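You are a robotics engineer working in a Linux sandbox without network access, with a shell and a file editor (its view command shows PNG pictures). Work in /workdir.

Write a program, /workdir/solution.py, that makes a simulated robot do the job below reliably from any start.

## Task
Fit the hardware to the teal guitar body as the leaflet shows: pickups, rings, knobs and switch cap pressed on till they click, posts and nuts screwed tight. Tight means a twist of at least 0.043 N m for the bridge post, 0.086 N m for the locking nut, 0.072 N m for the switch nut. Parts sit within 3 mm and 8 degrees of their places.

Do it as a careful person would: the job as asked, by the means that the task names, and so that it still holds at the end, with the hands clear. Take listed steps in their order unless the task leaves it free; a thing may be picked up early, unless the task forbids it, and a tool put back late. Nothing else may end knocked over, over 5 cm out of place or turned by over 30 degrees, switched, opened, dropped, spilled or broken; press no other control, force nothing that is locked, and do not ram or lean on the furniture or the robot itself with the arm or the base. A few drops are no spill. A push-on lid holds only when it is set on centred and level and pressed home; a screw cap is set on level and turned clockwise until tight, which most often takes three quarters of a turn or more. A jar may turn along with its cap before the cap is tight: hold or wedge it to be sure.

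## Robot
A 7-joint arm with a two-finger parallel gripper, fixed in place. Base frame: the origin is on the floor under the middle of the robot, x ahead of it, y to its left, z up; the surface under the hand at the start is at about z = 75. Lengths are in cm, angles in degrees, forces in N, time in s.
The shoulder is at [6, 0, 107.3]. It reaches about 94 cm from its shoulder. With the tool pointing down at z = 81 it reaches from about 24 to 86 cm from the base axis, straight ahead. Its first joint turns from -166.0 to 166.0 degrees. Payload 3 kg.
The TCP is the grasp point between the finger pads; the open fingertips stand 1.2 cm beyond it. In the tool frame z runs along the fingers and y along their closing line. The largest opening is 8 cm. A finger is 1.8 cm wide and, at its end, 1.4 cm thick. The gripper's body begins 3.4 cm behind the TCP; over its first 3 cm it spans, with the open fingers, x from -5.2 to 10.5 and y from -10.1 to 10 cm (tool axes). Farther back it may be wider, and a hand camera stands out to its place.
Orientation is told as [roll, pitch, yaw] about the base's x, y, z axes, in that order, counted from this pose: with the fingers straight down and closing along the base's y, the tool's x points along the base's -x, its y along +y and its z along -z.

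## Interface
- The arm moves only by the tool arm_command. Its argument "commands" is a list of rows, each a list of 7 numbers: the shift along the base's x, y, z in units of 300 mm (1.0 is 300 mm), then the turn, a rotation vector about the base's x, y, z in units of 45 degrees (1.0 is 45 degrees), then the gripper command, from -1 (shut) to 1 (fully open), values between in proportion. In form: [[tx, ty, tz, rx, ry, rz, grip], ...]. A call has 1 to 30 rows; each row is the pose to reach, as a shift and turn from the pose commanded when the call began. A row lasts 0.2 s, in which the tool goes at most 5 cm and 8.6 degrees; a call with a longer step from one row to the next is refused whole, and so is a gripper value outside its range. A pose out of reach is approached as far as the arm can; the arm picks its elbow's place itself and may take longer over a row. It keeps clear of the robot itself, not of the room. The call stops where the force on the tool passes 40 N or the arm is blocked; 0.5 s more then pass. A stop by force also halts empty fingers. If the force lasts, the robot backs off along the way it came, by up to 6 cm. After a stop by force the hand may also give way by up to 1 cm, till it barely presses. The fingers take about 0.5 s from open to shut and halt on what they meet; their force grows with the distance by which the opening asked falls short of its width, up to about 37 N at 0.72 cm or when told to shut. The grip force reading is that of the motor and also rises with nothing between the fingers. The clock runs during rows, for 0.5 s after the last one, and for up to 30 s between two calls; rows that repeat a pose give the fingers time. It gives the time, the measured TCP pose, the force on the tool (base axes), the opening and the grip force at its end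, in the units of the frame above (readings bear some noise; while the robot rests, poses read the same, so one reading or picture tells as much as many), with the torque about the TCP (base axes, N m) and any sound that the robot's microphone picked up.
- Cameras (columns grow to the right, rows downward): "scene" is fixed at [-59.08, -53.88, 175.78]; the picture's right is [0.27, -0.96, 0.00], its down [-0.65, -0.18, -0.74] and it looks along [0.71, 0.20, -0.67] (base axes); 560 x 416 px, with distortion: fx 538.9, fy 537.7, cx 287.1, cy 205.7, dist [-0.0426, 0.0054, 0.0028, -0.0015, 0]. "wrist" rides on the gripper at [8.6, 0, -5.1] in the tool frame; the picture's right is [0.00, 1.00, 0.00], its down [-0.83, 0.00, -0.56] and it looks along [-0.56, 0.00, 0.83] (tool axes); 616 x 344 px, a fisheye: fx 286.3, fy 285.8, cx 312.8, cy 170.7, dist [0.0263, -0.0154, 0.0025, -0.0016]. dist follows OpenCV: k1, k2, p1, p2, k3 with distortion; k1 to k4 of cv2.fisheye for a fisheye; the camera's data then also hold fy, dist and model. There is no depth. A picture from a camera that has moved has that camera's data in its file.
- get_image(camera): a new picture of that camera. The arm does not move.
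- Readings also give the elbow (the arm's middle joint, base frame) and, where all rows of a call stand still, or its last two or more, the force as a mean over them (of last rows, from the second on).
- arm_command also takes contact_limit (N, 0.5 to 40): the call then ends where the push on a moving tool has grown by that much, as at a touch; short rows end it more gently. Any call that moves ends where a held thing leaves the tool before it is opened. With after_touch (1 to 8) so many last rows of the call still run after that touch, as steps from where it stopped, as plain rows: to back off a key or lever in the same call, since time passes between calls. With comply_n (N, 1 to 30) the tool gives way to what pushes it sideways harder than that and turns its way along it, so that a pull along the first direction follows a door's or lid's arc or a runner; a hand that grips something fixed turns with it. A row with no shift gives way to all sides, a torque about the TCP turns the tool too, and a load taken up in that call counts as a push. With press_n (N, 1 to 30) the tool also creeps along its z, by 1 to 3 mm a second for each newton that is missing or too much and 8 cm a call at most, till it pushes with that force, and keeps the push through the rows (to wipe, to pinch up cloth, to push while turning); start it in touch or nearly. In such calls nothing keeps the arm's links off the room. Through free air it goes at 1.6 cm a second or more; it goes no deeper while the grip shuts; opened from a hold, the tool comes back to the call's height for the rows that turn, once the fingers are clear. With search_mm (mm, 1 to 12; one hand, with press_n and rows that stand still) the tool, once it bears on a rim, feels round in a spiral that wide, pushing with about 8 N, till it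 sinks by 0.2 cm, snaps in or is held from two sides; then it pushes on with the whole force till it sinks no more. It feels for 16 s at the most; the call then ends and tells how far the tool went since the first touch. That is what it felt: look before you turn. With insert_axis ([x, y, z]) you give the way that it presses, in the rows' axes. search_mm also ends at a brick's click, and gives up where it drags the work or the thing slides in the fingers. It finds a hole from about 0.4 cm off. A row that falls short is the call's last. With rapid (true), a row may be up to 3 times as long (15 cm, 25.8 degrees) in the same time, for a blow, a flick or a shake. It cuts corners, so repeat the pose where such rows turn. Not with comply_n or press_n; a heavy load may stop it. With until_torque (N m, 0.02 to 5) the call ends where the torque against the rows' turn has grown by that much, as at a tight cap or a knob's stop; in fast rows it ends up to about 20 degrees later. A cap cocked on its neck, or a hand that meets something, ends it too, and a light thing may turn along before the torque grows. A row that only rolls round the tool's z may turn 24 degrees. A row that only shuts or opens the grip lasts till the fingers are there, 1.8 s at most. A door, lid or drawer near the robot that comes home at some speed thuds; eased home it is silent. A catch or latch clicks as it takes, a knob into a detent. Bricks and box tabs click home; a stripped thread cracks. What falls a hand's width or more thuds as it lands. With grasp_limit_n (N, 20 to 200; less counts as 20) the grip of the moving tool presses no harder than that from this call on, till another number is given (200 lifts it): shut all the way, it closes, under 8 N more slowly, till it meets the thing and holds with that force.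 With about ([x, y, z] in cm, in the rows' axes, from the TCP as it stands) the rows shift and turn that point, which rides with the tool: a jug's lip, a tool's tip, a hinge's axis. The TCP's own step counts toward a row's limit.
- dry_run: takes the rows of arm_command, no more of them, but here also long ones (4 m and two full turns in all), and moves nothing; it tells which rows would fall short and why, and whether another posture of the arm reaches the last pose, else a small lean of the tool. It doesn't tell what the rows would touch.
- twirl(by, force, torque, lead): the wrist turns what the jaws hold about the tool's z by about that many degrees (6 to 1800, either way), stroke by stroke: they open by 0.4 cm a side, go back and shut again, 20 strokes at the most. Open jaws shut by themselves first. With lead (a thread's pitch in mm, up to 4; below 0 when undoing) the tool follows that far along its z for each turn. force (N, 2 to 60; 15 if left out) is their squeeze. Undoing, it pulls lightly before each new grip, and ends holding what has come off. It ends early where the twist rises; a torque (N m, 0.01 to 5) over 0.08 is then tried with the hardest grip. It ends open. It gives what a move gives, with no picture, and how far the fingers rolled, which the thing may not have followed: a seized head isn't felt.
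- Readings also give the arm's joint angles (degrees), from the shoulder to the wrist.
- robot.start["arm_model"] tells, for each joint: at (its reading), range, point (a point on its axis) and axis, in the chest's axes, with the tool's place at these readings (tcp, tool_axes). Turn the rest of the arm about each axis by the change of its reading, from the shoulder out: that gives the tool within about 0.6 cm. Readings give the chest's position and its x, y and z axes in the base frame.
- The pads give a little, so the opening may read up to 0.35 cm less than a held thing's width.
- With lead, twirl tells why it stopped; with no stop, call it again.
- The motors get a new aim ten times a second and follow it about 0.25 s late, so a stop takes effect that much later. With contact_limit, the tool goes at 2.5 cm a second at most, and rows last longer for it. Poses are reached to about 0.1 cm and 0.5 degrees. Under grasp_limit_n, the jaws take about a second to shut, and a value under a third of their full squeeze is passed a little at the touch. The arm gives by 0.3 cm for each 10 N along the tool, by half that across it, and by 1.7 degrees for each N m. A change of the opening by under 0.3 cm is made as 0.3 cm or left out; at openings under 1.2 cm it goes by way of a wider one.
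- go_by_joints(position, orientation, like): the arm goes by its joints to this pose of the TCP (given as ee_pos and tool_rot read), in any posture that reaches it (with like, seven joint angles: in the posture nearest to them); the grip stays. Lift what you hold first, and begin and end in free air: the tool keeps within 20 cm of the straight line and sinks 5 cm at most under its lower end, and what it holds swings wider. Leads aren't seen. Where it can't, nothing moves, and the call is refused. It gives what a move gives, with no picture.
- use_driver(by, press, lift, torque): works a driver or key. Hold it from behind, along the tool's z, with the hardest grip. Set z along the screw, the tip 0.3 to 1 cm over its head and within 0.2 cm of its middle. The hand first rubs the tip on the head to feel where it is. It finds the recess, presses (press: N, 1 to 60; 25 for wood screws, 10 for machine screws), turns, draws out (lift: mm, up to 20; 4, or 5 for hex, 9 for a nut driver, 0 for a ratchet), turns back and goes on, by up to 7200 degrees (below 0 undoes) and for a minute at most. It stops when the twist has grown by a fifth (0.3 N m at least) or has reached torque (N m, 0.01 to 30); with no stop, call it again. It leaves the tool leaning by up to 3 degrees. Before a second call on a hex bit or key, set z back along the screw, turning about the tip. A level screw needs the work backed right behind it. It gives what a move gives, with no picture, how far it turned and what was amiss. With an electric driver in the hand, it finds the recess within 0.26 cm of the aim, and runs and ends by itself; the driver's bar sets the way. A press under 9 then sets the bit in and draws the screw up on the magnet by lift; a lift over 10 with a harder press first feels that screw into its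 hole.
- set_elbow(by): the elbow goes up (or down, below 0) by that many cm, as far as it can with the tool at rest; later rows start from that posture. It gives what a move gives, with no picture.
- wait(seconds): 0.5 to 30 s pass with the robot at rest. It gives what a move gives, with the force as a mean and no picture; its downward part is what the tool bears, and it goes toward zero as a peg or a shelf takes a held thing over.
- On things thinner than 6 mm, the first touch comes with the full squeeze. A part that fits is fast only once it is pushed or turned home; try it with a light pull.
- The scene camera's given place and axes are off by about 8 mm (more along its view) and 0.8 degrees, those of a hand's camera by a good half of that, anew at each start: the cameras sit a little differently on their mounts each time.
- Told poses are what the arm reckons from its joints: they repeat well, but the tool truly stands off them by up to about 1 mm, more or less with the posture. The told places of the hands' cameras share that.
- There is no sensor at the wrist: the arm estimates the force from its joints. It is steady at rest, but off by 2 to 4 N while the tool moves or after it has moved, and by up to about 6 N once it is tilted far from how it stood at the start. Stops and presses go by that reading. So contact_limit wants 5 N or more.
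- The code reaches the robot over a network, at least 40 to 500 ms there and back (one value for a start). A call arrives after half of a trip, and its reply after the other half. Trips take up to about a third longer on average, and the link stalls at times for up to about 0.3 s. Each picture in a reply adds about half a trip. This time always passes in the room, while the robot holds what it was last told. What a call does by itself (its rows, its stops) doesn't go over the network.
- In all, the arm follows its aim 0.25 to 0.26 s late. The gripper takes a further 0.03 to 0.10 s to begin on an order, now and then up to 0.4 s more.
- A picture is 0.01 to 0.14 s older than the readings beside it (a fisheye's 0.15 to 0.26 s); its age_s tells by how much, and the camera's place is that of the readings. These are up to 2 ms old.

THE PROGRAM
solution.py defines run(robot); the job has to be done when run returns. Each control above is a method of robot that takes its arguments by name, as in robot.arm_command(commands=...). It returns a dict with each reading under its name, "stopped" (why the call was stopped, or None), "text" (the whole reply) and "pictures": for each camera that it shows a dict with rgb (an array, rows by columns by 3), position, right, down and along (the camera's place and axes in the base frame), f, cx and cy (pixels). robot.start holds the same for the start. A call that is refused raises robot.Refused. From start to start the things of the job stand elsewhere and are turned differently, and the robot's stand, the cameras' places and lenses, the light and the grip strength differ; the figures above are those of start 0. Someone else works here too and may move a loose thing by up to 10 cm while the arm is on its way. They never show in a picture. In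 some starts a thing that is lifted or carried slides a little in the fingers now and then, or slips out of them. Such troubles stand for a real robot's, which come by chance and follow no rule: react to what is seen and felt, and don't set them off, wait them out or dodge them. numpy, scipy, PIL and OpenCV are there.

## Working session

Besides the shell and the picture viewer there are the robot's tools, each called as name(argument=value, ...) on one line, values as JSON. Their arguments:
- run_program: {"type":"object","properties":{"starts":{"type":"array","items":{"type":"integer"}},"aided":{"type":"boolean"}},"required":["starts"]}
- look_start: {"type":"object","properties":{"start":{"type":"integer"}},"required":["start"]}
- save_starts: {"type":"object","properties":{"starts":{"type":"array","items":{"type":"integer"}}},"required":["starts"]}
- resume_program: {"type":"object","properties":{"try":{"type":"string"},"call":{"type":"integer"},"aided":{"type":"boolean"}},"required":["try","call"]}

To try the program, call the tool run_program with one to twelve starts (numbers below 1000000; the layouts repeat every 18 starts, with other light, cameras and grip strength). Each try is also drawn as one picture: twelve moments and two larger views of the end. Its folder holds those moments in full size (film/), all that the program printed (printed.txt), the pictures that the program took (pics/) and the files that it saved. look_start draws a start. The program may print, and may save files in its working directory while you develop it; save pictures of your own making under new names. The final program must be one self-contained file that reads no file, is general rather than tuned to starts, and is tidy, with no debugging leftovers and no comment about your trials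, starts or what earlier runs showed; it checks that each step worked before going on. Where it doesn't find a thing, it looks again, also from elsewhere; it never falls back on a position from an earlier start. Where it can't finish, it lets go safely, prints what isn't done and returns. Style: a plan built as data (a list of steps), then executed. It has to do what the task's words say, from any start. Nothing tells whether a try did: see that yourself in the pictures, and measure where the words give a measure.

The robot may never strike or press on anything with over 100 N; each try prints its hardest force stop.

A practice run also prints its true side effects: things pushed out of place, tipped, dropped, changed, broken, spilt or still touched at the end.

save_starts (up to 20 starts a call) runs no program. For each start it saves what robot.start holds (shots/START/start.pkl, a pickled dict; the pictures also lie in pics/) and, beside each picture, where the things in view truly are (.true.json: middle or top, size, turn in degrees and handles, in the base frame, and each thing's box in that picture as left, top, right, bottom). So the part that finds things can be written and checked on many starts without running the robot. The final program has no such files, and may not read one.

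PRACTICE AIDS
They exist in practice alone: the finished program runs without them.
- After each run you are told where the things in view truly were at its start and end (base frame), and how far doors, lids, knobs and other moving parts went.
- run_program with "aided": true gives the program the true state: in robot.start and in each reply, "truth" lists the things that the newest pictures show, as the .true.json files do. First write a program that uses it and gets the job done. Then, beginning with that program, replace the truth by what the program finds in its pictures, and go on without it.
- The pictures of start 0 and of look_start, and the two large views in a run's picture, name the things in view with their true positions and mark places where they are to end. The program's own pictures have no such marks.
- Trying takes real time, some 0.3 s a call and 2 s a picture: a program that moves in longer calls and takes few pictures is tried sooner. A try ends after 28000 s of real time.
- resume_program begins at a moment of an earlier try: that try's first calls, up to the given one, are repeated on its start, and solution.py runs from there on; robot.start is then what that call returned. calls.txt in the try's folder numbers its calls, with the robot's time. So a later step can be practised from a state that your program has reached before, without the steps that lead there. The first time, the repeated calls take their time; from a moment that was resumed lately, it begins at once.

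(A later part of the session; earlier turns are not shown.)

run_program(starts=[2016,2019,2020,2022,2023,2025,2026,2027,2028,2030,2031,2032])

```text
start 2016: the program ran to its end; ended at 2404 s after 889 calls; force stops 3, the hardest at 40 N; side effects: none; picture: runs/032_start2016/film.png
truly, at the start (base frame, cm): teal guitar body middle [38.9, -21.2, 78.2], turned -135.0 degrees; tailpiece middle [16.6, -59.1, 76.7], turned -172.0 degrees; bridge middle [19.4, -52.0, 76.8], turned -129.0 degrees; switch plate middle [60.5, 11.0, 77.2], turned -135.0 degrees; bridge post middle [14.9, -43.2, 77.1], turned 142.0 degrees; bridge post middle [25.5, -48.1, 77.1], turned 58.0 degrees; locking nut middle [2.2, -40.3, 76.7], turned 19.0 degrees; locking nut middle [6.4, -36.8, 76.7], turned -35.0 degrees; chrome pickup middle [68.8, -13.6, 77.1], turned -169.0 degrees; black pickup middle [75.0, -6.9, 77.2], turned -121.0 degrees; pickup ring middle [56.2, -0.4, 76.5], turned -16.0 degrees; pickup ring middle [70.2, 7.9, 76.3], turned -56.0 degrees; switch nut middle [66.1, 14.0, 75.4], turned 113.0 degrees; switch cap middle [68.5, -4.4, 76.7], turned -46.0 degrees; control knob middle [19.1, -41.0, 76.8], turned -28.0 degrees; control knob middle [3.5, -45.9, 76.8], turned -157.0 degrees
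truly, at the end (base frame, cm): teal guitar body middle [38.8, -20.0, 78.2], turned -138.0 degrees; tailpiece middle [31.6, -26.5, 80.1], turned -138.0 degrees; bridge middle [35.1, -23.4, 80.9], turned -138.0 degrees; switch plate middle [54.8, -17.0, 79.3], turned 165.0 degrees; bridge post middle [32.7, -20.6, 80.3], turned -154.0 degrees; bridge post middle [37.6, -26.1, 80.3], turned 85.0 degrees; locking nut middle [28.8, -23.5, 81.3], turned 50.0 degrees; locking nut middle [34.3, -29.6, 81.3], turned -11.0 degrees; chrome pickup middle [46.0, -13.5, 79.3], turned -139.0 degrees; black pickup middle [38.7, -20.1, 79.3], turned 42.0 degrees; pickup ring middle [46.0, -13.5, 79.6], turned -138.0 degrees; pickup ring middle [38.7, -20.1, 79.6], turned -138.0 degrees; switch nut middle [54.7, -17.0, 79.7], turned 31.0 degrees; switch cap middle [54.7, -17.0, 81.5], turned -93.0 degrees; control knob middle [27.7, -16.9, 80.1], turned -3.0 degrees; control knob middle [23.4, -19.9, 80.1], turned -112.0 degrees
fitted: bridge post
fitted: bridge post
fitted: tailpiece
fitted: locking nut
  trouble: the force on the tool passed its limit at 40 N (the readings are from after the stop); the commanded pose is now the measured one
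  trouble: the force on the tool passed its limit at 40 N (the readings are from after the stop); the commanded pose is now the measured one
  trouble: stopped in row 1: the force on the tool passed its limit at 40 N (the readings are from after the stop); the commanded pose is now the measured one
fitted: locking nut
fitted: bridge
fitted: chrome pickup
fitted: black pickup
fitted: pickup ring
fitted: pickup ring
fitted: switch plate
fitted: switch nut
fitted: switch cap
fitted: knob
fitted: knob
  trouble: the fingers met something on their way to the knob
fitted: knob

start 2019: the program ran to its end; ended at 2934 s after 987 calls; force stops 0; side effects: none; picture: runs/032_start2019/film.png
truly, at the start (base frame, cm): teal guitar body middle [57.6, 12.5, 78.2], turned -90.0 degrees; tailpiece middle [66.0, -26.4, 76.7], turned -90.0 degrees; bridge middle [51.4, -31.0, 75.6], turned -24.0 degrees; switch plate middle [47.8, 48.8, 77.2], turned -81.0 degrees; bridge post middle [69.4, -20.2, 77.1], turned -133.0 degrees; bridge post middle [46.7, -13.5, 77.1], turned 168.0 degrees; locking nut middle [59.6, -23.2, 76.7], turned 89.0 degrees; locking nut middle [44.7, -17.1, 76.7], turned 14.0 degrees; chrome pickup middle [68.9, 42.7, 77.2], turned -108.0 degrees; black pickup middle [67.6, 54.5, 77.2], turned 154.0 degrees; pickup ring middle [57.2, 41.6, 76.5], turned -81.0 degrees; pickup ring middle [53.4, 51.3, 76.5], turned 159.0 degrees; switch nut middle [45.4, 51.0, 76.5], turned -107.0 degrees; switch cap middle [61.1, 55.9, 75.5], turned 78.0 degrees; control knob middle [71.9, -30.3, 76.3], turned 159.0 degrees; control knob middle [53.9, -14.8, 76.8], turned -145.0 degrees
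truly, at the end (base frame, cm): teal guitar body middle [57.3, 12.2, 78.2], turned -90.0 degrees; tailpiece middle [57.3, 2.5, 80.1], turned 90.0 degrees; bridge middle [57.3, 7.2, 80.9], turned -90.0 degrees; switch plate middle [65.9, 26.1, 79.3], turned -131.0 degrees; bridge post middle [53.6, 7.3, 80.3], turned -105.0 degrees; locking nut middle [61.4, 2.5, 81.3], turned 96.0 degrees; locking nut middle [53.2, 2.5, 81.3], turned 28.0 degrees; chrome pickup middle [57.4, 21.9, 79.3], turned -90.0 degrees; black pickup middle [57.4, 12.1, 79.3], turned 90.0 degrees; pickup ring middle [57.4, 12.1, 79.6], turned -90.0 degrees; pickup ring middle [57.4, 21.9, 79.6], turned 90.0 degrees; switch nut middle [65.8, 26.0, 79.7], turned 155.0 degrees; switch cap middle [65.8, 26.0, 81.5], turned -136.0 degrees; control knob middle [46.9, 1.0, 80.1], turned 68.0 degrees; control knob middle [47.5, 6.2, 80.1], turned -135.0 degrees; control knob middle [49.7, -3.7, 80.1], turned 74.0 degrees
fitted: bridge post
fitted: bridge post
  trouble: the held thing left the tool; the commanded pose is now the measured one
fitted: tailpiece
fitted: locking nut
fitted: locking nut
fitted: bridge
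  trouble: stopped in row 8: the held thing left the tool; the commanded pose is now the measured one
fitted: chrome pickup
fitted: black pickup
fitted: pickup ring
fitted: pickup ring
fitted: switch plate
fitted: switch nut
fitted: switch cap
fitted: knob
fitted: knob
fitted: knob

start 2020: the program ran to its end; ended at 2285 s after 887 calls; force stops 0; side effects: none; picture: runs/032_start2020/film.png
truly, at the start (base frame, cm): teal guitar body middle [52.6, 7.5, 78.2], turned -90.0 degrees; tailpiece middle [50.5, -35.1, 76.6], turned 4.0 degrees; bridge middle [53.9, -18.9, 76.8], turned -120.0 degrees; switch plate middle [44.0, 45.9, 77.2], turned -96.0 degrees; bridge post middle [38.7, -22.4, 76.0], turned -2.0 degrees; bridge post middle [39.0, -29.2, 76.0], turned 58.0 degrees; locking nut middle [45.8, -32.9, 76.7], turned 87.0 degrees; locking nut middle [70.7, -22.4, 75.6], turned 51.0 degrees; chrome pickup middle [61.2, 33.9, 77.2], turned 25.0 degrees; black pickup middle [57.7, 47.0, 77.2], turned -147.0 degrees; pickup ring middle [51.2, 36.4, 76.5], turned -96.0 degrees; pickup ring middle [45.5, 46.6, 76.5], turned 102.0 degrees; switch nut middle [36.2, 46.0, 75.4], turned 88.0 degrees; switch cap middle [41.1, 32.9, 75.5], turned -88.0 degrees; control knob middle [61.9, -22.8, 76.8], turned 11.0 degrees; control knob middle [57.1, -35.5, 76.2], turned 4.0 degrees
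truly, at the end (base frame, cm): teal guitar body middle [52.5, 7.4, 78.2], turned -90.0 degrees; tailpiece middle [52.6, -2.3, 80.1], turned 91.0 degrees; bridge middle [52.5, 2.5, 80.9], turned -90.0 degrees; switch plate middle [60.9, 21.3, 79.3], turned -144.0 degrees; bridge post middle [48.8, 2.5, 80.3], turned 52.0 degrees; bridge post middle [56.2, 2.5, 80.3], turned 106.0 degrees; locking nut middle [56.7, -2.3, 81.3], turned 121.0 degrees; locking nut middle [48.5, -2.3, 81.3], turned 155.0 degrees; chrome pickup middle [52.5, 17.1, 79.3], turned -90.0 degrees; black pickup middle [52.5, 7.3, 79.3], turned 90.0 degrees; pickup ring middle [52.5, 7.3, 79.6], turned -90.0 degrees; pickup ring middle [52.5, 17.1, 79.6], turned 91.0 degrees; switch nut middle [60.9, 21.3, 79.7], turned 77.0 degrees; switch cap middle [60.9, 21.3, 81.5], turned 139.0 degrees; control knob middle [42.7, 1.3, 80.1], turned -11.0 degrees; control knob middle [42.2, -3.9, 80.1], turned -104.0 degrees
fitted: bridge post
fitted: bridge post
fitted: tailpiece
fitted: locking nut
  trouble: the held thing left the tool; the commanded pose is now the measured one
fitted: locking nut
fitted: bridge
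fitted: chrome pickup
fitted: black pickup
fitted: pickup ring
fitted: pickup ring
fitted: switch plate
fitted: switch nut
fitted: switch cap
fitted: knob
fitted: knob
fitted: knob

start 2022: the program ran to its end; ended at 2143 s after 765 calls; force stops 1, the hardest at 40 N; side effects: none; picture: runs/032_start2022/film.png
truly, at the start (base frame, cm): teal guitar body middle [38.9, 42.5, 78.2], turned -45.0 degrees; tailpiece middle [80.0, 23.2, 76.7], turned 134.0 degrees; bridge middle [71.1, 24.9, 76.8], turned -48.0 degrees; switch plate middle [7.3, 65.8, 77.2], turned -48.0 degrees; bridge post middle [59.4, 26.2, 77.1], turned -14.0 degrees; bridge post middle [62.5, 7.3, 77.1], turned 97.0 degrees; locking nut middle [71.2, 29.5, 76.7], turned -66.0 degrees; locking nut middle [67.5, 33.2, 76.7], turned -89.0 degrees; chrome pickup middle [29.6, 72.1, 77.2], turned 77.0 degrees; black pickup middle [19.5, 81.4, 77.2], turned 38.0 degrees; pickup ring middle [20.8, 64.8, 76.5], turned 76.0 degrees; pickup ring middle [8.8, 73.1, 76.3], turned -70.0 degrees; switch nut middle [11.9, 61.9, 76.5], turned 65.0 degrees; switch cap middle [6.3, 59.6, 76.7], turned 39.0 degrees; control knob middle [64.0, 18.6, 76.8], turned -127.0 degrees; control knob middle [56.4, 9.8, 76.8], turned -38.0 degrees
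truly, at the end (base frame, cm): teal guitar body middle [38.9, 42.0, 78.2], turned -45.0 degrees; tailpiece middle [45.8, 35.2, 80.1], turned 135.0 degrees; bridge middle [42.4, 38.6, 80.9], turned -45.0 degrees; switch plate middle [35.1, 57.9, 79.3], turned -92.0 degrees; bridge post middle [39.7, 36.0, 80.3], turned 2.0 degrees; bridge post middle [45.0, 41.2, 80.3], turned 137.0 degrees; locking nut middle [42.8, 32.3, 81.3], turned 12.0 degrees; locking nut middle [48.7, 38.0, 81.3], turned -117.0 degrees; chrome pickup middle [32.1, 48.9, 79.3], turned 134.0 degrees; black pickup middle [39.0, 42.0, 79.3], turned -46.0 degrees; pickup ring middle [32.1, 48.9, 79.6], turned -46.0 degrees; pickup ring middle [39.0, 42.0, 79.6], turned 135.0 degrees; switch nut middle [35.1, 57.8, 79.7], turned 24.0 degrees; switch cap middle [35.1, 57.8, 81.5], turned -150.0 degrees; control knob middle [36.2, 30.8, 80.1], turned -100.0 degrees; control knob middle [39.5, 26.7, 80.1], turned -2.0 degrees
fitted: bridge post
fitted: bridge post
fitted: tailpiece
fitted: locking nut
fitted: locking nut
fitted: bridge
fitted: chrome pickup
fitted: black pickup
fitted: pickup ring
fitted: pickup ring
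fitted: switch plate
fitted: switch nut
fitted: switch cap
fitted: knob
fitted: knob
fitted: knob

start 2023: the program ran to its end; ended at 2283 s after 806 calls; force stops 0; side effects: none; picture: runs/032_start2023/film.png
truly, at the start (base frame, cm): teal guitar body middle [52.6, 12.5, 78.2], turned -90.0 degrees; tailpiece middle [63.8, -26.1, 76.7], turned -91.0 degrees; bridge middle [68.2, -16.8, 76.8], turned -177.0 degrees; switch plate middle [44.2, 48.1, 77.2], turned -86.0 degrees; bridge post middle [51.8, -15.0, 77.1], turned 75.0 degrees; bridge post middle [40.4, -16.8, 75.7], turned -50.0 degrees; locking nut middle [38.6, -29.5, 75.6], turned 113.0 degrees; locking nut middle [44.7, -12.9, 76.7], turned 179.0 degrees; chrome pickup middle [68.0, 40.4, 77.1], turned 144.0 degrees; black pickup middle [62.8, 54.7, 76.7], turned 96.0 degrees; pickup ring middle [52.9, 40.0, 76.5], turned -86.0 degrees; pickup ring middle [52.3, 48.3, 76.5], turned -86.0 degrees; switch nut middle [39.2, 49.0, 76.5], turned -22.0 degrees; switch cap middle [40.3, 40.2, 76.7], turned 49.0 degrees; control knob middle [58.8, -13.2, 76.8], turned -133.0 degrees; control knob middle [50.1, -24.5, 76.8], turned 83.0 degrees
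truly, at the end (base frame, cm): teal guitar body middle [52.3, 12.7, 78.2], turned -90.0 degrees; tailpiece middle [52.3, 3.0, 80.1], turned -90.0 degrees; bridge middle [52.4, 7.7, 80.9], turned 90.0 degrees; switch plate middle [60.8, 26.5, 79.3], turned -137.0 degrees; bridge post middle [56.1, 7.7, 80.3], turned 95.0 degrees; bridge post middle [48.7, 7.8, 80.3], turned 102.0 degrees; locking nut middle [48.2, 3.0, 81.3], turned 154.0 degrees; locking nut middle [56.4, 2.9, 81.3], turned -178.0 degrees; chrome pickup middle [52.4, 22.3, 79.3], turned 90.0 degrees; black pickup middle [52.4, 12.5, 79.3], turned -90.0 degrees; pickup ring middle [52.4, 22.3, 79.6], turned -90.0 degrees; pickup ring middle [52.4, 12.5, 79.6], turned -90.0 degrees; switch nut middle [60.8, 26.5, 79.7], turned -86.0 degrees; switch cap middle [60.8, 26.5, 81.5], turned 140.0 degrees; control knob middle [41.9, 1.4, 80.1], turned -119.0 degrees; control knob middle [42.6, 6.6, 80.1], turned 110.0 degrees
fitted: bridge post
fitted: bridge post
fitted: tailpiece
fitted: locking nut
fitted: locking nut
fitted: bridge
fitted: chrome pickup
fitted: black pickup
fitted: pickup ring
fitted: pickup ring
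fitted: switch plate
fitted: switch nut
fitted: switch cap
fitted: knob
fitted: knob
fitted: knob

start 2025: the program ran to its end; ended at 2578 s after 942 calls; force stops 1, the hardest at 40 N; side effects: none; picture: runs/032_start2025/film.png
truly, at the start (base frame, cm): teal guitar body middle [47.6, 7.5, 78.2], turned -90.0 degrees; tailpiece middle [59.4, -33.8, 76.7], turned -17.0 degrees; bridge middle [53.5, -23.8, 76.8], turned 57.0 degrees; switch plate middle [41.0, 45.6, 77.2], turned -94.0 degrees; bridge post middle [48.6, -35.3, 76.0], turned 162.0 degrees; bridge post middle [43.4, -20.5, 77.1], turned -56.0 degrees; locking nut middle [40.6, -35.1, 75.6], turned -128.0 degrees; locking nut middle [53.5, -14.9, 75.6], turned -83.0 degrees; chrome pickup middle [61.8, 34.0, 77.2], turned 168.0 degrees; black pickup middle [58.6, 44.2, 77.2], turned -94.0 degrees; pickup ring middle [42.4, 35.3, 76.5], turned 116.0 degrees; pickup ring middle [52.2, 34.4, 76.5], turned -4.0 degrees; switch nut middle [57.6, 49.5, 75.9], turned -6.0 degrees; switch cap middle [33.5, 42.7, 75.5], turned -105.0 degrees; control knob middle [37.1, -16.9, 76.3], turned -109.0 degrees; control knob middle [41.5, -29.3, 76.8], turned -58.0 degrees
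truly, at the end (base frame, cm): teal guitar body middle [47.1, 7.4, 78.2], turned -91.0 degrees; tailpiece middle [47.1, -2.3, 80.1], turned 90.0 degrees; bridge middle [47.1, 2.5, 80.9], turned 89.0 degrees; switch plate middle [55.8, 21.2, 79.3], turned -147.0 degrees; bridge post middle [43.4, 2.6, 80.3], turned -159.0 degrees; bridge post middle [50.8, 2.5, 80.3], turned -28.0 degrees; locking nut middle [43.0, -2.2, 81.3], turned 124.0 degrees; locking nut middle [51.2, -2.3, 81.3], turned -98.0 degrees; chrome pickup middle [47.3, 17.1, 79.3], turned 89.0 degrees; black pickup middle [47.2, 7.3, 79.3], turned -91.0 degrees; pickup ring middle [47.3, 17.1, 79.6], turned 90.0 degrees; pickup ring middle [47.2, 7.3, 79.6], turned -91.0 degrees; switch nut middle [55.8, 21.2, 79.7], turned 163.0 degrees; switch cap middle [55.8, 21.2, 81.5], turned -89.0 degrees; control knob middle [36.6, -3.8, 80.1], turned 165.0 degrees; control knob middle [37.3, 1.4, 80.1], turned -17.0 degrees
fitted: bridge post
fitted: bridge post
fitted: tailpiece
  trouble: the held thing left the tool; the commanded pose is now the measured one
fitted: locking nut
  trouble: stopped in row 3: the held thing left the tool; the commanded pose is now the measured one
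fitted: locking nut
fitted: bridge
fitted: chrome pickup
fitted: black pickup
fitted: pickup ring
fitted: pickup ring
fitted: switch plate
fitted: switch nut
fitted: switch cap
fitted: knob
fitted: knob
fitted: knob

start 2026: the program ran to its end; ended at 2625 s after 916 calls; force stops 0; side effects: none; picture: runs/032_start2026/film.png
truly, at the start (base frame, cm): teal guitar body middle [47.6, 12.5, 78.2], turned -90.0 degrees; tailpiece middle [47.7, -11.2, 75.5], turned 92.0 degrees; bridge middle [40.3, -29.7, 76.7], turned 151.0 degrees; switch plate middle [45.9, 52.0, 77.2], turned -100.0 degrees; bridge post middle [63.5, -13.2, 76.0], turned -46.0 degrees; bridge post middle [33.4, -16.1, 76.0], turned 130.0 degrees; locking nut middle [56.0, -15.9, 76.7], turned 10.0 degrees; locking nut middle [38.8, -15.2, 76.7], turned -106.0 degrees; chrome pickup middle [39.6, 54.8, 76.8], turned -10.0 degrees; black pickup middle [63.5, 53.4, 77.0], turned 108.0 degrees; pickup ring middle [62.4, 41.3, 76.5], turned -100.0 degrees; pickup ring middle [52.6, 54.4, 76.5], turned -170.0 degrees; switch nut middle [48.6, 39.1, 76.5], turned -1.0 degrees; switch cap middle [39.5, 43.8, 76.7], turned 119.0 degrees; control knob middle [40.7, -22.4, 76.8], turned -5.0 degrees; control knob middle [58.4, -30.2, 76.3], turned -108.0 degrees
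truly, at the end (base frame, cm): teal guitar body middle [47.5, 12.3, 78.2], turned -91.0 degrees; tailpiece middle [47.3, 2.6, 80.1], turned 89.0 degrees; bridge middle [47.4, 7.3, 80.9], turned 89.0 degrees; switch plate middle [56.1, 26.0, 79.3], turned -153.0 degrees; bridge post middle [43.7, 7.4, 80.3], turned -36.0 degrees; bridge post middle [51.1, 7.3, 80.3], turned 162.0 degrees; locking nut middle [51.5, 2.5, 81.3], turned 12.0 degrees; locking nut middle [43.3, 2.6, 81.3], turned -97.0 degrees; chrome pickup middle [47.6, 21.9, 79.3], turned 90.0 degrees; black pickup middle [47.5, 12.1, 79.3], turned 89.0 degrees; pickup ring middle [47.5, 12.1, 79.6], turned -91.0 degrees; pickup ring middle [47.6, 21.9, 79.6], turned 90.0 degrees; switch nut middle [56.1, 26.0, 79.7], turned -48.0 degrees; switch cap middle [56.1, 26.0, 81.5], turned 111.0 degrees; control knob middle [37.6, 6.3, 80.1], turned 27.0 degrees; control knob middle [39.7, -3.6, 80.1], turned 164.0 degrees
fitted: bridge post
fitted: bridge post
  trouble: something is in the way where the tailpiece is to lie
  trouble: something is in the way where the tailpiece is to lie
  trouble: something is in the way where the tailpiece is to lie
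  trouble: something is in the way where the tailpiece is to lie
fitted: tailpiece
fitted: locking nut
fitted: locking nut
fitted: bridge
fitted: chrome pickup
  trouble: stopped in row 3: the held thing left the tool; the commanded pose is now the measured one
fitted: black pickup
fitted: pickup ring
fitted: pickup ring
fitted: switch plate
fitted: switch nut
fitted: switch cap
fitted: knob
fitted: knob
fitted: knob

start 2027: the program ran to its end; ended at 2061 s after 747 calls; force stops 1, the hardest at 40 N; side effects: none; picture: runs/032_start2027/film.png
truly, at the start (base frame, cm): teal guitar body middle [46.0, -28.3, 78.2], turned -135.0 degrees; tailpiece middle [24.5, -61.8, 76.7], turned -135.0 degrees; bridge middle [36.0, -50.5, 75.6], turned -108.0 degrees; switch plate middle [69.2, 7.0, 77.2], turned -126.0 degrees; bridge post middle [8.4, -48.1, 77.1], turned 88.0 degrees; bridge post middle [24.4, -43.5, 77.1], turned 124.0 degrees; locking nut middle [25.3, -68.1, 75.6], turned -81.0 degrees; locking nut middle [14.9, -53.8, 76.7], turned 81.0 degrees; chrome pickup middle [81.5, -13.2, 77.2], turned 29.0 degrees; black pickup middle [59.7, 4.9, 77.0], turned 67.0 degrees; pickup ring middle [73.8, -8.7, 76.5], turned -49.0 degrees; pickup ring middle [73.6, 2.4, 76.5], turned -127.0 degrees; switch nut middle [65.8, -7.2, 75.9], turned -47.0 degrees; switch cap middle [65.9, 10.6, 76.7], turned 154.0 degrees; control knob middle [20.7, -50.2, 76.8], turned 19.0 degrees; control knob middle [19.9, -41.9, 76.8], turned -58.0 degrees
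truly, at the end (base frame, cm): teal guitar body middle [46.1, -28.0, 78.2], turned -135.0 degrees; tailpiece middle [39.3, -34.8, 80.1], turned -135.0 degrees; bridge middle [42.7, -31.4, 80.9], turned 45.0 degrees; switch plate middle [61.9, -24.2, 79.3], turned -178.0 degrees; bridge post middle [45.3, -34.1, 80.3], turned 124.0 degrees; bridge post middle [40.1, -28.8, 80.3], turned 147.0 degrees; locking nut middle [36.4, -31.9, 81.3], turned -4.0 degrees; locking nut middle [42.1, -37.7, 81.3], turned 104.0 degrees; chrome pickup middle [53.0, -21.2, 79.3], turned 45.0 degrees; black pickup middle [46.1, -28.1, 79.3], turned 45.0 degrees; pickup ring middle [46.1, -28.1, 79.6], turned -135.0 degrees; pickup ring middle [53.0, -21.2, 79.6], turned -135.0 degrees; switch nut middle [61.9, -24.2, 79.7], turned -63.0 degrees; switch cap middle [61.9, -24.2, 81.5], turned -150.0 degrees; control knob middle [34.9, -25.3, 80.1], turned 47.0 degrees; control knob middle [29.5, -33.8, 80.1], turned -31.0 degrees
fitted: bridge post
fitted: bridge post
fitted: tailpiece
fitted: locking nut
fitted: locking nut
fitted: bridge
fitted: chrome pickup
fitted: black pickup
fitted: pickup ring
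fitted: pickup ring
fitted: switch plate
fitted: switch nut
fitted: switch cap
fitted: knob
fitted: knob
fitted: knob

start 2028: the program ran to its end; ended at 2347 s after 848 calls; force stops 0; side effects: none; picture: runs/032_start2028/film.png
truly, at the start (base frame, cm): teal guitar body middle [35.4, 38.9, 78.2], turned -45.0 degrees; tailpiece middle [69.2, 13.5, 76.7], turned -109.0 degrees; bridge middle [65.6, 20.6, 76.8], turned -45.0 degrees; switch plate middle [2.9, 60.1, 77.2], turned -48.0 degrees; bridge post middle [58.0, 29.3, 75.7], turned 37.0 degrees; bridge post middle [63.4, 11.2, 77.1], turned 53.0 degrees; locking nut middle [58.8, 10.7, 76.7], turned 163.0 degrees; locking nut middle [54.0, 23.5, 75.6], turned 96.0 degrees; chrome pickup middle [24.5, 65.1, 77.2], turned 100.0 degrees; black pickup middle [16.5, 78.3, 77.1], turned 4.0 degrees; pickup ring middle [14.7, 59.1, 76.5], turned -48.0 degrees; pickup ring middle [9.1, 65.3, 76.5], turned -48.0 degrees; switch nut middle [2.0, 56.5, 76.5], turned 2.0 degrees; switch cap middle [6.3, 55.6, 76.7], turned 68.0 degrees; control knob middle [47.0, 12.7, 76.8], turned -123.0 degrees; control knob middle [61.5, 4.8, 76.3], turned 54.0 degrees
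truly, at the end (base frame, cm): teal guitar body middle [35.0, 38.8, 78.2], turned -45.0 degrees; tailpiece middle [41.8, 31.9, 80.1], turned 135.0 degrees; bridge middle [38.5, 35.3, 80.9], turned -45.0 degrees; switch plate middle [31.2, 54.7, 79.3], turned -94.0 degrees; bridge post middle [35.9, 32.8, 80.3], turned -68.0 degrees; bridge post middle [41.1, 38.0, 80.3], turned 88.0 degrees; locking nut middle [44.8, 34.8, 81.3], turned 179.0 degrees; locking nut middle [39.0, 29.1, 81.3], turned 168.0 degrees; chrome pickup middle [28.2, 45.7, 79.3], turned 135.0 degrees; black pickup middle [35.1, 38.8, 79.3], turned -45.0 degrees; pickup ring middle [28.2, 45.7, 79.6], turned -45.0 degrees; pickup ring middle [35.1, 38.8, 79.6], turned -44.0 degrees; switch nut middle [31.2, 54.6, 79.7], turned -35.0 degrees; switch cap middle [31.2, 54.6, 81.5], turned -31.0 degrees; control knob middle [32.4, 27.6, 80.1], turned -94.0 degrees; control knob middle [35.6, 23.5, 80.1], turned 150.0 degrees
fitted: bridge post
fitted: bridge post
fitted: tailpiece
fitted: locking nut
fitted: locking nut
fitted: bridge
fitted: chrome pickup
fitted: black pickup
fitted: pickup ring
fitted: pickup ring
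fitted: switch plate
fitted: switch nut
fitted: switch cap
fitted: knob
fitted: knob
fitted: knob

start 2030: the program ran to its end; ended at 2627 s after 968 calls; force stops 0; side effects: none; picture: runs/032_start2030/film.png
truly, at the start (base frame, cm): teal guitar body middle [42.6, 7.5, 78.2], turned -90.0 degrees; tailpiece middle [29.3, -22.1, 76.7], turned -140.0 degrees; bridge middle [57.0, -33.2, 76.6], turned 146.0 degrees; switch plate middle [35.0, 45.5, 77.2], turned -90.0 degrees; bridge post middle [51.0, -18.7, 75.9], turned 14.0 degrees; bridge post middle [45.8, -32.9, 77.1], turned -179.0 degrees; locking nut middle [50.5, -35.4, 76.7], turned 58.0 degrees; locking nut middle [41.8, -34.2, 76.7], turned 170.0 degrees; chrome pickup middle [52.7, 36.8, 77.2], turned -90.0 degrees; black pickup middle [58.1, 43.2, 77.1], turned -107.0 degrees; pickup ring middle [43.1, 36.8, 76.5], turned -90.0 degrees; pickup ring middle [43.1, 45.2, 76.5], turned -90.0 degrees; switch nut middle [40.3, 50.3, 75.3], turned 89.0 degrees; switch cap middle [50.4, 43.7, 76.7], turned -83.0 degrees; control knob middle [40.9, -28.1, 76.8], turned 178.0 degrees; control knob middle [44.2, -18.7, 76.3], turned -110.0 degrees
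truly, at the end (base frame, cm): teal guitar body middle [42.2, 7.3, 78.2], turned -91.0 degrees; tailpiece middle [42.0, -2.4, 80.1], turned -91.0 degrees; bridge middle [42.1, 2.3, 80.9], turned -91.0 degrees; switch plate middle [51.0, 21.0, 79.3], turned -149.0 degrees; bridge post middle [38.4, 2.4, 80.3], turned -166.0 degrees; bridge post middle [45.8, 2.2, 80.3], turned -140.0 degrees; locking nut middle [46.1, -2.6, 81.3], turned 87.0 degrees; locking nut middle [37.9, -2.4, 81.3], turned -175.0 degrees; chrome pickup middle [42.5, 16.9, 79.3], turned -92.0 degrees; black pickup middle [42.2, 7.1, 79.3], turned -92.0 degrees; pickup ring middle [42.2, 7.1, 79.6], turned -92.0 degrees; pickup ring middle [42.5, 16.9, 79.6], turned -92.0 degrees; switch nut middle [51.0, 20.9, 79.7], turned -14.0 degrees; switch cap middle [51.0, 20.9, 81.5], turned -88.0 degrees; control knob middle [32.3, 1.4, 80.1], turned -145.0 degrees; control knob middle [34.3, -8.5, 80.1], turned 164.0 degrees
fitted: bridge post
fitted: bridge post
fitted: tailpiece
fitted: locking nut
fitted: locking nut
  trouble: there is no clear way for the hand
fitted: bridge
  trouble: the held thing left the tool; the commanded pose is now the measured one
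fitted: chrome pickup
fitted: black pickup
fitted: pickup ring
fitted: pickup ring
fitted: switch plate
fitted: switch nut
fitted: switch cap
fitted: knob
fitted: knob
fitted: knob

start 2031: the program ran to its end; ended at 2628 s after 902 calls; force stops 0; side effects: none; picture: runs/032_start2031/film.png
truly, at the start (base frame, cm): teal guitar body middle [47.6, 12.5, 78.2], turned -90.0 degrees; tailpiece middle [55.3, -29.4, 76.7], turned -107.0 degrees; bridge middle [45.5, -12.8, 76.8], turned -95.0 degrees; switch plate middle [40.1, 48.9, 77.2], turned -92.0 degrees; bridge post middle [56.8, -24.5, 77.1], turned 170.0 degrees; bridge post middle [56.3, -12.1, 75.7], turned -3.0 degrees; locking nut middle [63.2, -12.8, 75.6], turned -117.0 degrees; locking nut middle [46.2, -24.7, 76.7], turned 98.0 degrees; chrome pickup middle [58.2, 38.8, 77.2], turned -82.0 degrees; black pickup middle [63.3, 49.4, 77.1], turned 94.0 degrees; pickup ring middle [48.0, 40.0, 76.5], turned -92.0 degrees; pickup ring middle [38.3, 48.0, 76.5], turned -93.0 degrees; switch nut middle [36.6, 53.4, 75.9], turned -17.0 degrees; switch cap middle [41.2, 36.8, 76.7], turned -1.0 degrees; control knob middle [37.0, -19.6, 76.8], turned -70.0 degrees; control knob middle [42.4, -29.4, 76.3], turned -152.0 degrees
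truly, at the end (base frame, cm): teal guitar body middle [47.2, 12.4, 78.2], turned -91.0 degrees; tailpiece middle [47.1, 2.6, 80.1], turned -91.0 degrees; bridge middle [47.1, 7.4, 80.9], turned -91.0 degrees; switch plate middle [55.9, 26.1, 79.3], turned -148.0 degrees; bridge post middle [50.8, 7.4, 80.3], turned -165.0 degrees; bridge post middle [43.4, 7.5, 80.3], turned -18.0 degrees; locking nut middle [42.9, 2.7, 81.3], turned -57.0 degrees; locking nut middle [51.1, 2.6, 81.3], turned 117.0 degrees; chrome pickup middle [47.4, 22.0, 79.3], turned -91.0 degrees; black pickup middle [47.2, 12.2, 79.3], turned -91.0 degrees; pickup ring middle [47.4, 22.0, 79.6], turned -92.0 degrees; pickup ring middle [47.2, 12.2, 79.6], turned -92.0 degrees; switch nut middle [55.9, 26.1, 79.7], turned -114.0 degrees; switch cap middle [55.9, 26.1, 81.5], turned 134.0 degrees; control knob middle [36.6, 1.2, 80.1], turned -39.0 degrees; control knob middle [39.3, -3.4, 80.1], turned 133.0 degrees
fitted: bridge post
fitted: bridge post
fitted: tailpiece
fitted: locking nut
fitted: locking nut
fitted: bridge
fitted: chrome pickup
fitted: black pickup
fitted: pickup ring
fitted: pickup ring
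fitted: switch plate
fitted: switch nut
fitted: switch cap
fitted: knob
fitted: knob
fitted: knob

start 2032: the program ran to its end; ended at 2843 s after 1093 calls; force stops 1, the hardest at 40 N; side effects: none; picture: runs/032_start2032/film.png
truly, at the start (base frame, cm): teal guitar body middle [52.6, 12.5, 78.2], turned -90.0 degrees; tailpiece middle [62.5, -30.6, 76.4], turned -159.0 degrees; bridge middle [43.1, -30.0, 75.6], turned 90.0 degrees; switch plate middle [44.0, 49.2, 77.2], turned -87.0 degrees; bridge post middle [52.0, -29.0, 77.1], turned 16.0 degrees; bridge post middle [36.5, -21.2, 75.7], turned -162.0 degrees; locking nut middle [42.0, -27.2, 76.7], turned 101.0 degrees; locking nut middle [54.9, -21.5, 76.7], turned -149.0 degrees; chrome pickup middle [64.0, 38.6, 77.2], turned -92.0 degrees; black pickup middle [64.0, 49.5, 77.2], turned 36.0 degrees; pickup ring middle [52.5, 40.9, 76.5], turned -87.0 degrees; pickup ring middle [52.1, 49.2, 76.5], turned -87.0 degrees; switch nut middle [51.2, 55.0, 75.3], turned 173.0 degrees; switch cap middle [39.8, 51.8, 76.7], turned -131.0 degrees; control knob middle [39.8, -16.1, 76.8], turned 162.0 degrees; control knob middle [44.9, -11.9, 76.4], turned 117.0 degrees
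truly, at the end (base frame, cm): teal guitar body middle [51.8, 13.2, 78.2], turned -89.0 degrees; tailpiece middle [52.0, 3.5, 80.1], turned -89.0 degrees; bridge middle [51.9, 8.3, 80.9], turned 91.0 degrees; switch plate middle [60.1, 27.2, 79.3], turned -136.0 degrees; bridge post middle [55.6, 8.3, 80.3], turned 49.0 degrees; bridge post middle [48.2, 8.3, 80.3], turned 166.0 degrees; locking nut middle [56.1, 3.6, 81.3], turned 119.0 degrees; locking nut middle [47.9, 3.5, 81.3], turned -131.0 degrees; chrome pickup middle [51.7, 22.9, 79.3], turned -90.0 degrees; black pickup middle [51.9, 13.1, 79.3], turned -89.0 degrees; pickup ring middle [51.9, 13.1, 79.6], turned -90.0 degrees; pickup ring middle [51.7, 22.9, 79.6], turned -89.0 degrees; switch nut middle [60.1, 27.2, 79.7], turned 74.0 degrees; switch cap middle [60.1, 27.2, 81.5], turned 76.0 degrees; control knob middle [42.1, 7.0, 80.1], turned -168.0 degrees; control knob middle [44.4, -2.8, 80.1], turned 45.0 degrees
fitted: bridge post
fitted: bridge post
fitted: tailpiece
fitted: locking nut
fitted: locking nut
  trouble: the fingers met something on their way to the bridge
  trouble: the fingers met something on their way to the bridge
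  trouble: the fingers met something on their way to the bridge
fitted: bridge
fitted: chrome pickup
fitted: black pickup
fitted: pickup ring
fitted: pickup ring
fitted: switch plate
  trouble: the switch nut did not go in
  trouble: the switch nut did not go in
fitted: switch nut
fitted: switch cap
fitted: knob
fitted: knob
fitted: knob
```

```bash
cd /workdir; python3 - <<'E'
import cv2,glob,numpy as np
ims=[]
for d in sorted(glob.glob('runs/032_*')):
    im=cv2.imread(d+'/film.png')[620:980,640:1280]; im=cv2.resize(im,None,fx=.8,fy=.8,interpolation=cv2.INTER_AREA); cv2.putText(im,d[-4:],(5,22),0,0.8,(255,255,255),2); ims.append(im)
cv2.imwrite('pics/end32.png',np.vstack([np.hstack(ims[i:i+3]) for i in range(0,12,3)]))
E
grep twirl runs/032_start2016/calls.txt | paste - - - - - - | cut -c1-160; cmp solution.py final_v2.py && cmp solution.py runs/032_start2016/solution.py && echo identical
```

```text
76 180.7 s twirl	78 208.6 s twirl	79 235.3 s twirl	81 269.2 s twirl	119 361.3 s twirl	121 389.5 s twirl
123 417.4 s twirl	125 445.3 s twirl	127 457.4 s twirl	196 613.8 s twirl	198 641.6 s twirl	200 669.4 s twirl
201 696.0 s twirl	202 722.6 s twirl	203 749.5 s twirl	204 760.5 s twirl	240 848.5 s twirl	242 876.4 s twirl
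244 904.3 s twirl	246 932.1 s twirl	248 959.8 s twirl	249 986.4 s twirl	250 990.5 s twirl	276 1043.0 s twirl
306 1104.5 s twirl	612 1713.5 s twirl	613 1740.2 s twirl	614 1766.4 s twirl	615 1792.8 s twirl	616 1819.1 s twirl
617 1852.5 s twirl					
identical
```

View /workdir/pics/end32.png

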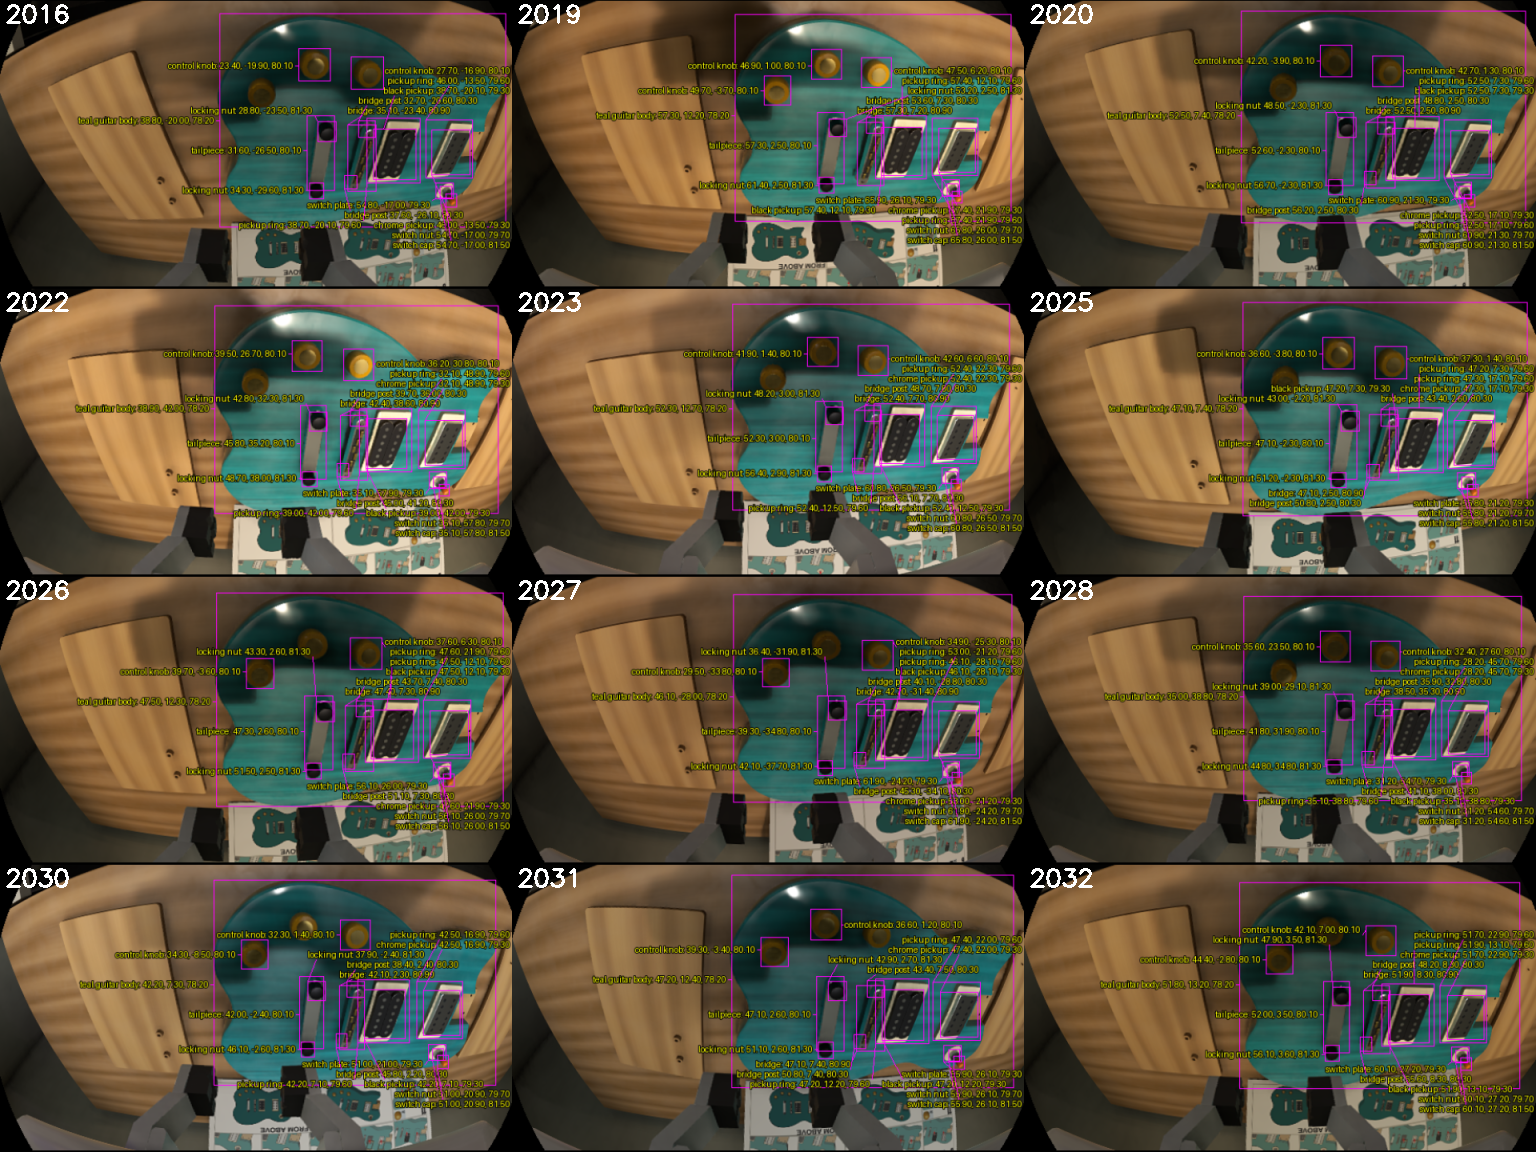

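```bash
cd /workdir; sed -n 1,30p solution.py; grep -n -i "truth\|pickle\|open(\|debug\|TODO\|trial\|start [0-9]" solution.py; grep -n "print(" solution.py; python3 -m pyflakes solution.py 2>/dev/null; for d in runs/032_*; do echo -n "${d##*start}: $(grep -c fitted $d/printed.txt) fitted, $(grep -c 'left the tool' $d/printed.txt) slips; "; done; echo; cmp solution.py runs/032_start2032/solution.py && echo "same as tested"
```

```text
"""Fits the hardware to the teal guitar body, in the order of the leaflet.

Lengths are in cm, angles in degrees, forces in N. A pose of the tool is [x, y, z, roll, pitch, yaw].
The body's frame has its origin on the top face, x toward the neck and y toward the knobs.
"""
import copy
import functools
import itertools
from typing import NamedTuple

import cv2
import numpy as np
from scipy.optimize import least_squares
from scipy.spatial.transform import Rotation

X, Y, Z = np.eye(3)
FINGERS_DOWN = np.diag([-1.0, 1.0, -1.0])


class Trouble(Exception):
    """A step did not go as it should."""


# ---------------------------------------------------------------- geometry

def unit(v):
    return v / (np.linalg.norm(v, axis=-1, keepdims=True) + 1e-12)


def turn(axis, degrees):
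1908:                print(f"  trouble: {trouble}")
1918:                print(f"  trouble: {trouble}")
2098:            print(f"fitted: {to_do.pop(0).shape.name}")
2101:        print(f"Stopped, since {trouble}. Not done: {', '.join(step.shape.name for step in to_do) or 'nothing'}.")
2016: 16 fitted, 0 slips; 2019: 16 fitted, 2 slips; 2020: 16 fitted, 1 slips; 2022: 16 fitted, 0 slips; 2023: 16 fitted, 0 slips; 2025: 16 fitted, 2 slips; 2026: 16 fitted, 1 slips; 2027: 16 fitted, 0 slips; 2028: 16 fitted, 0 slips; 2030: 16 fitted, 1 slips; 2031: 16 fitted, 0 slips; 2032: 16 fitted, 0 slips; 
same as tested
```

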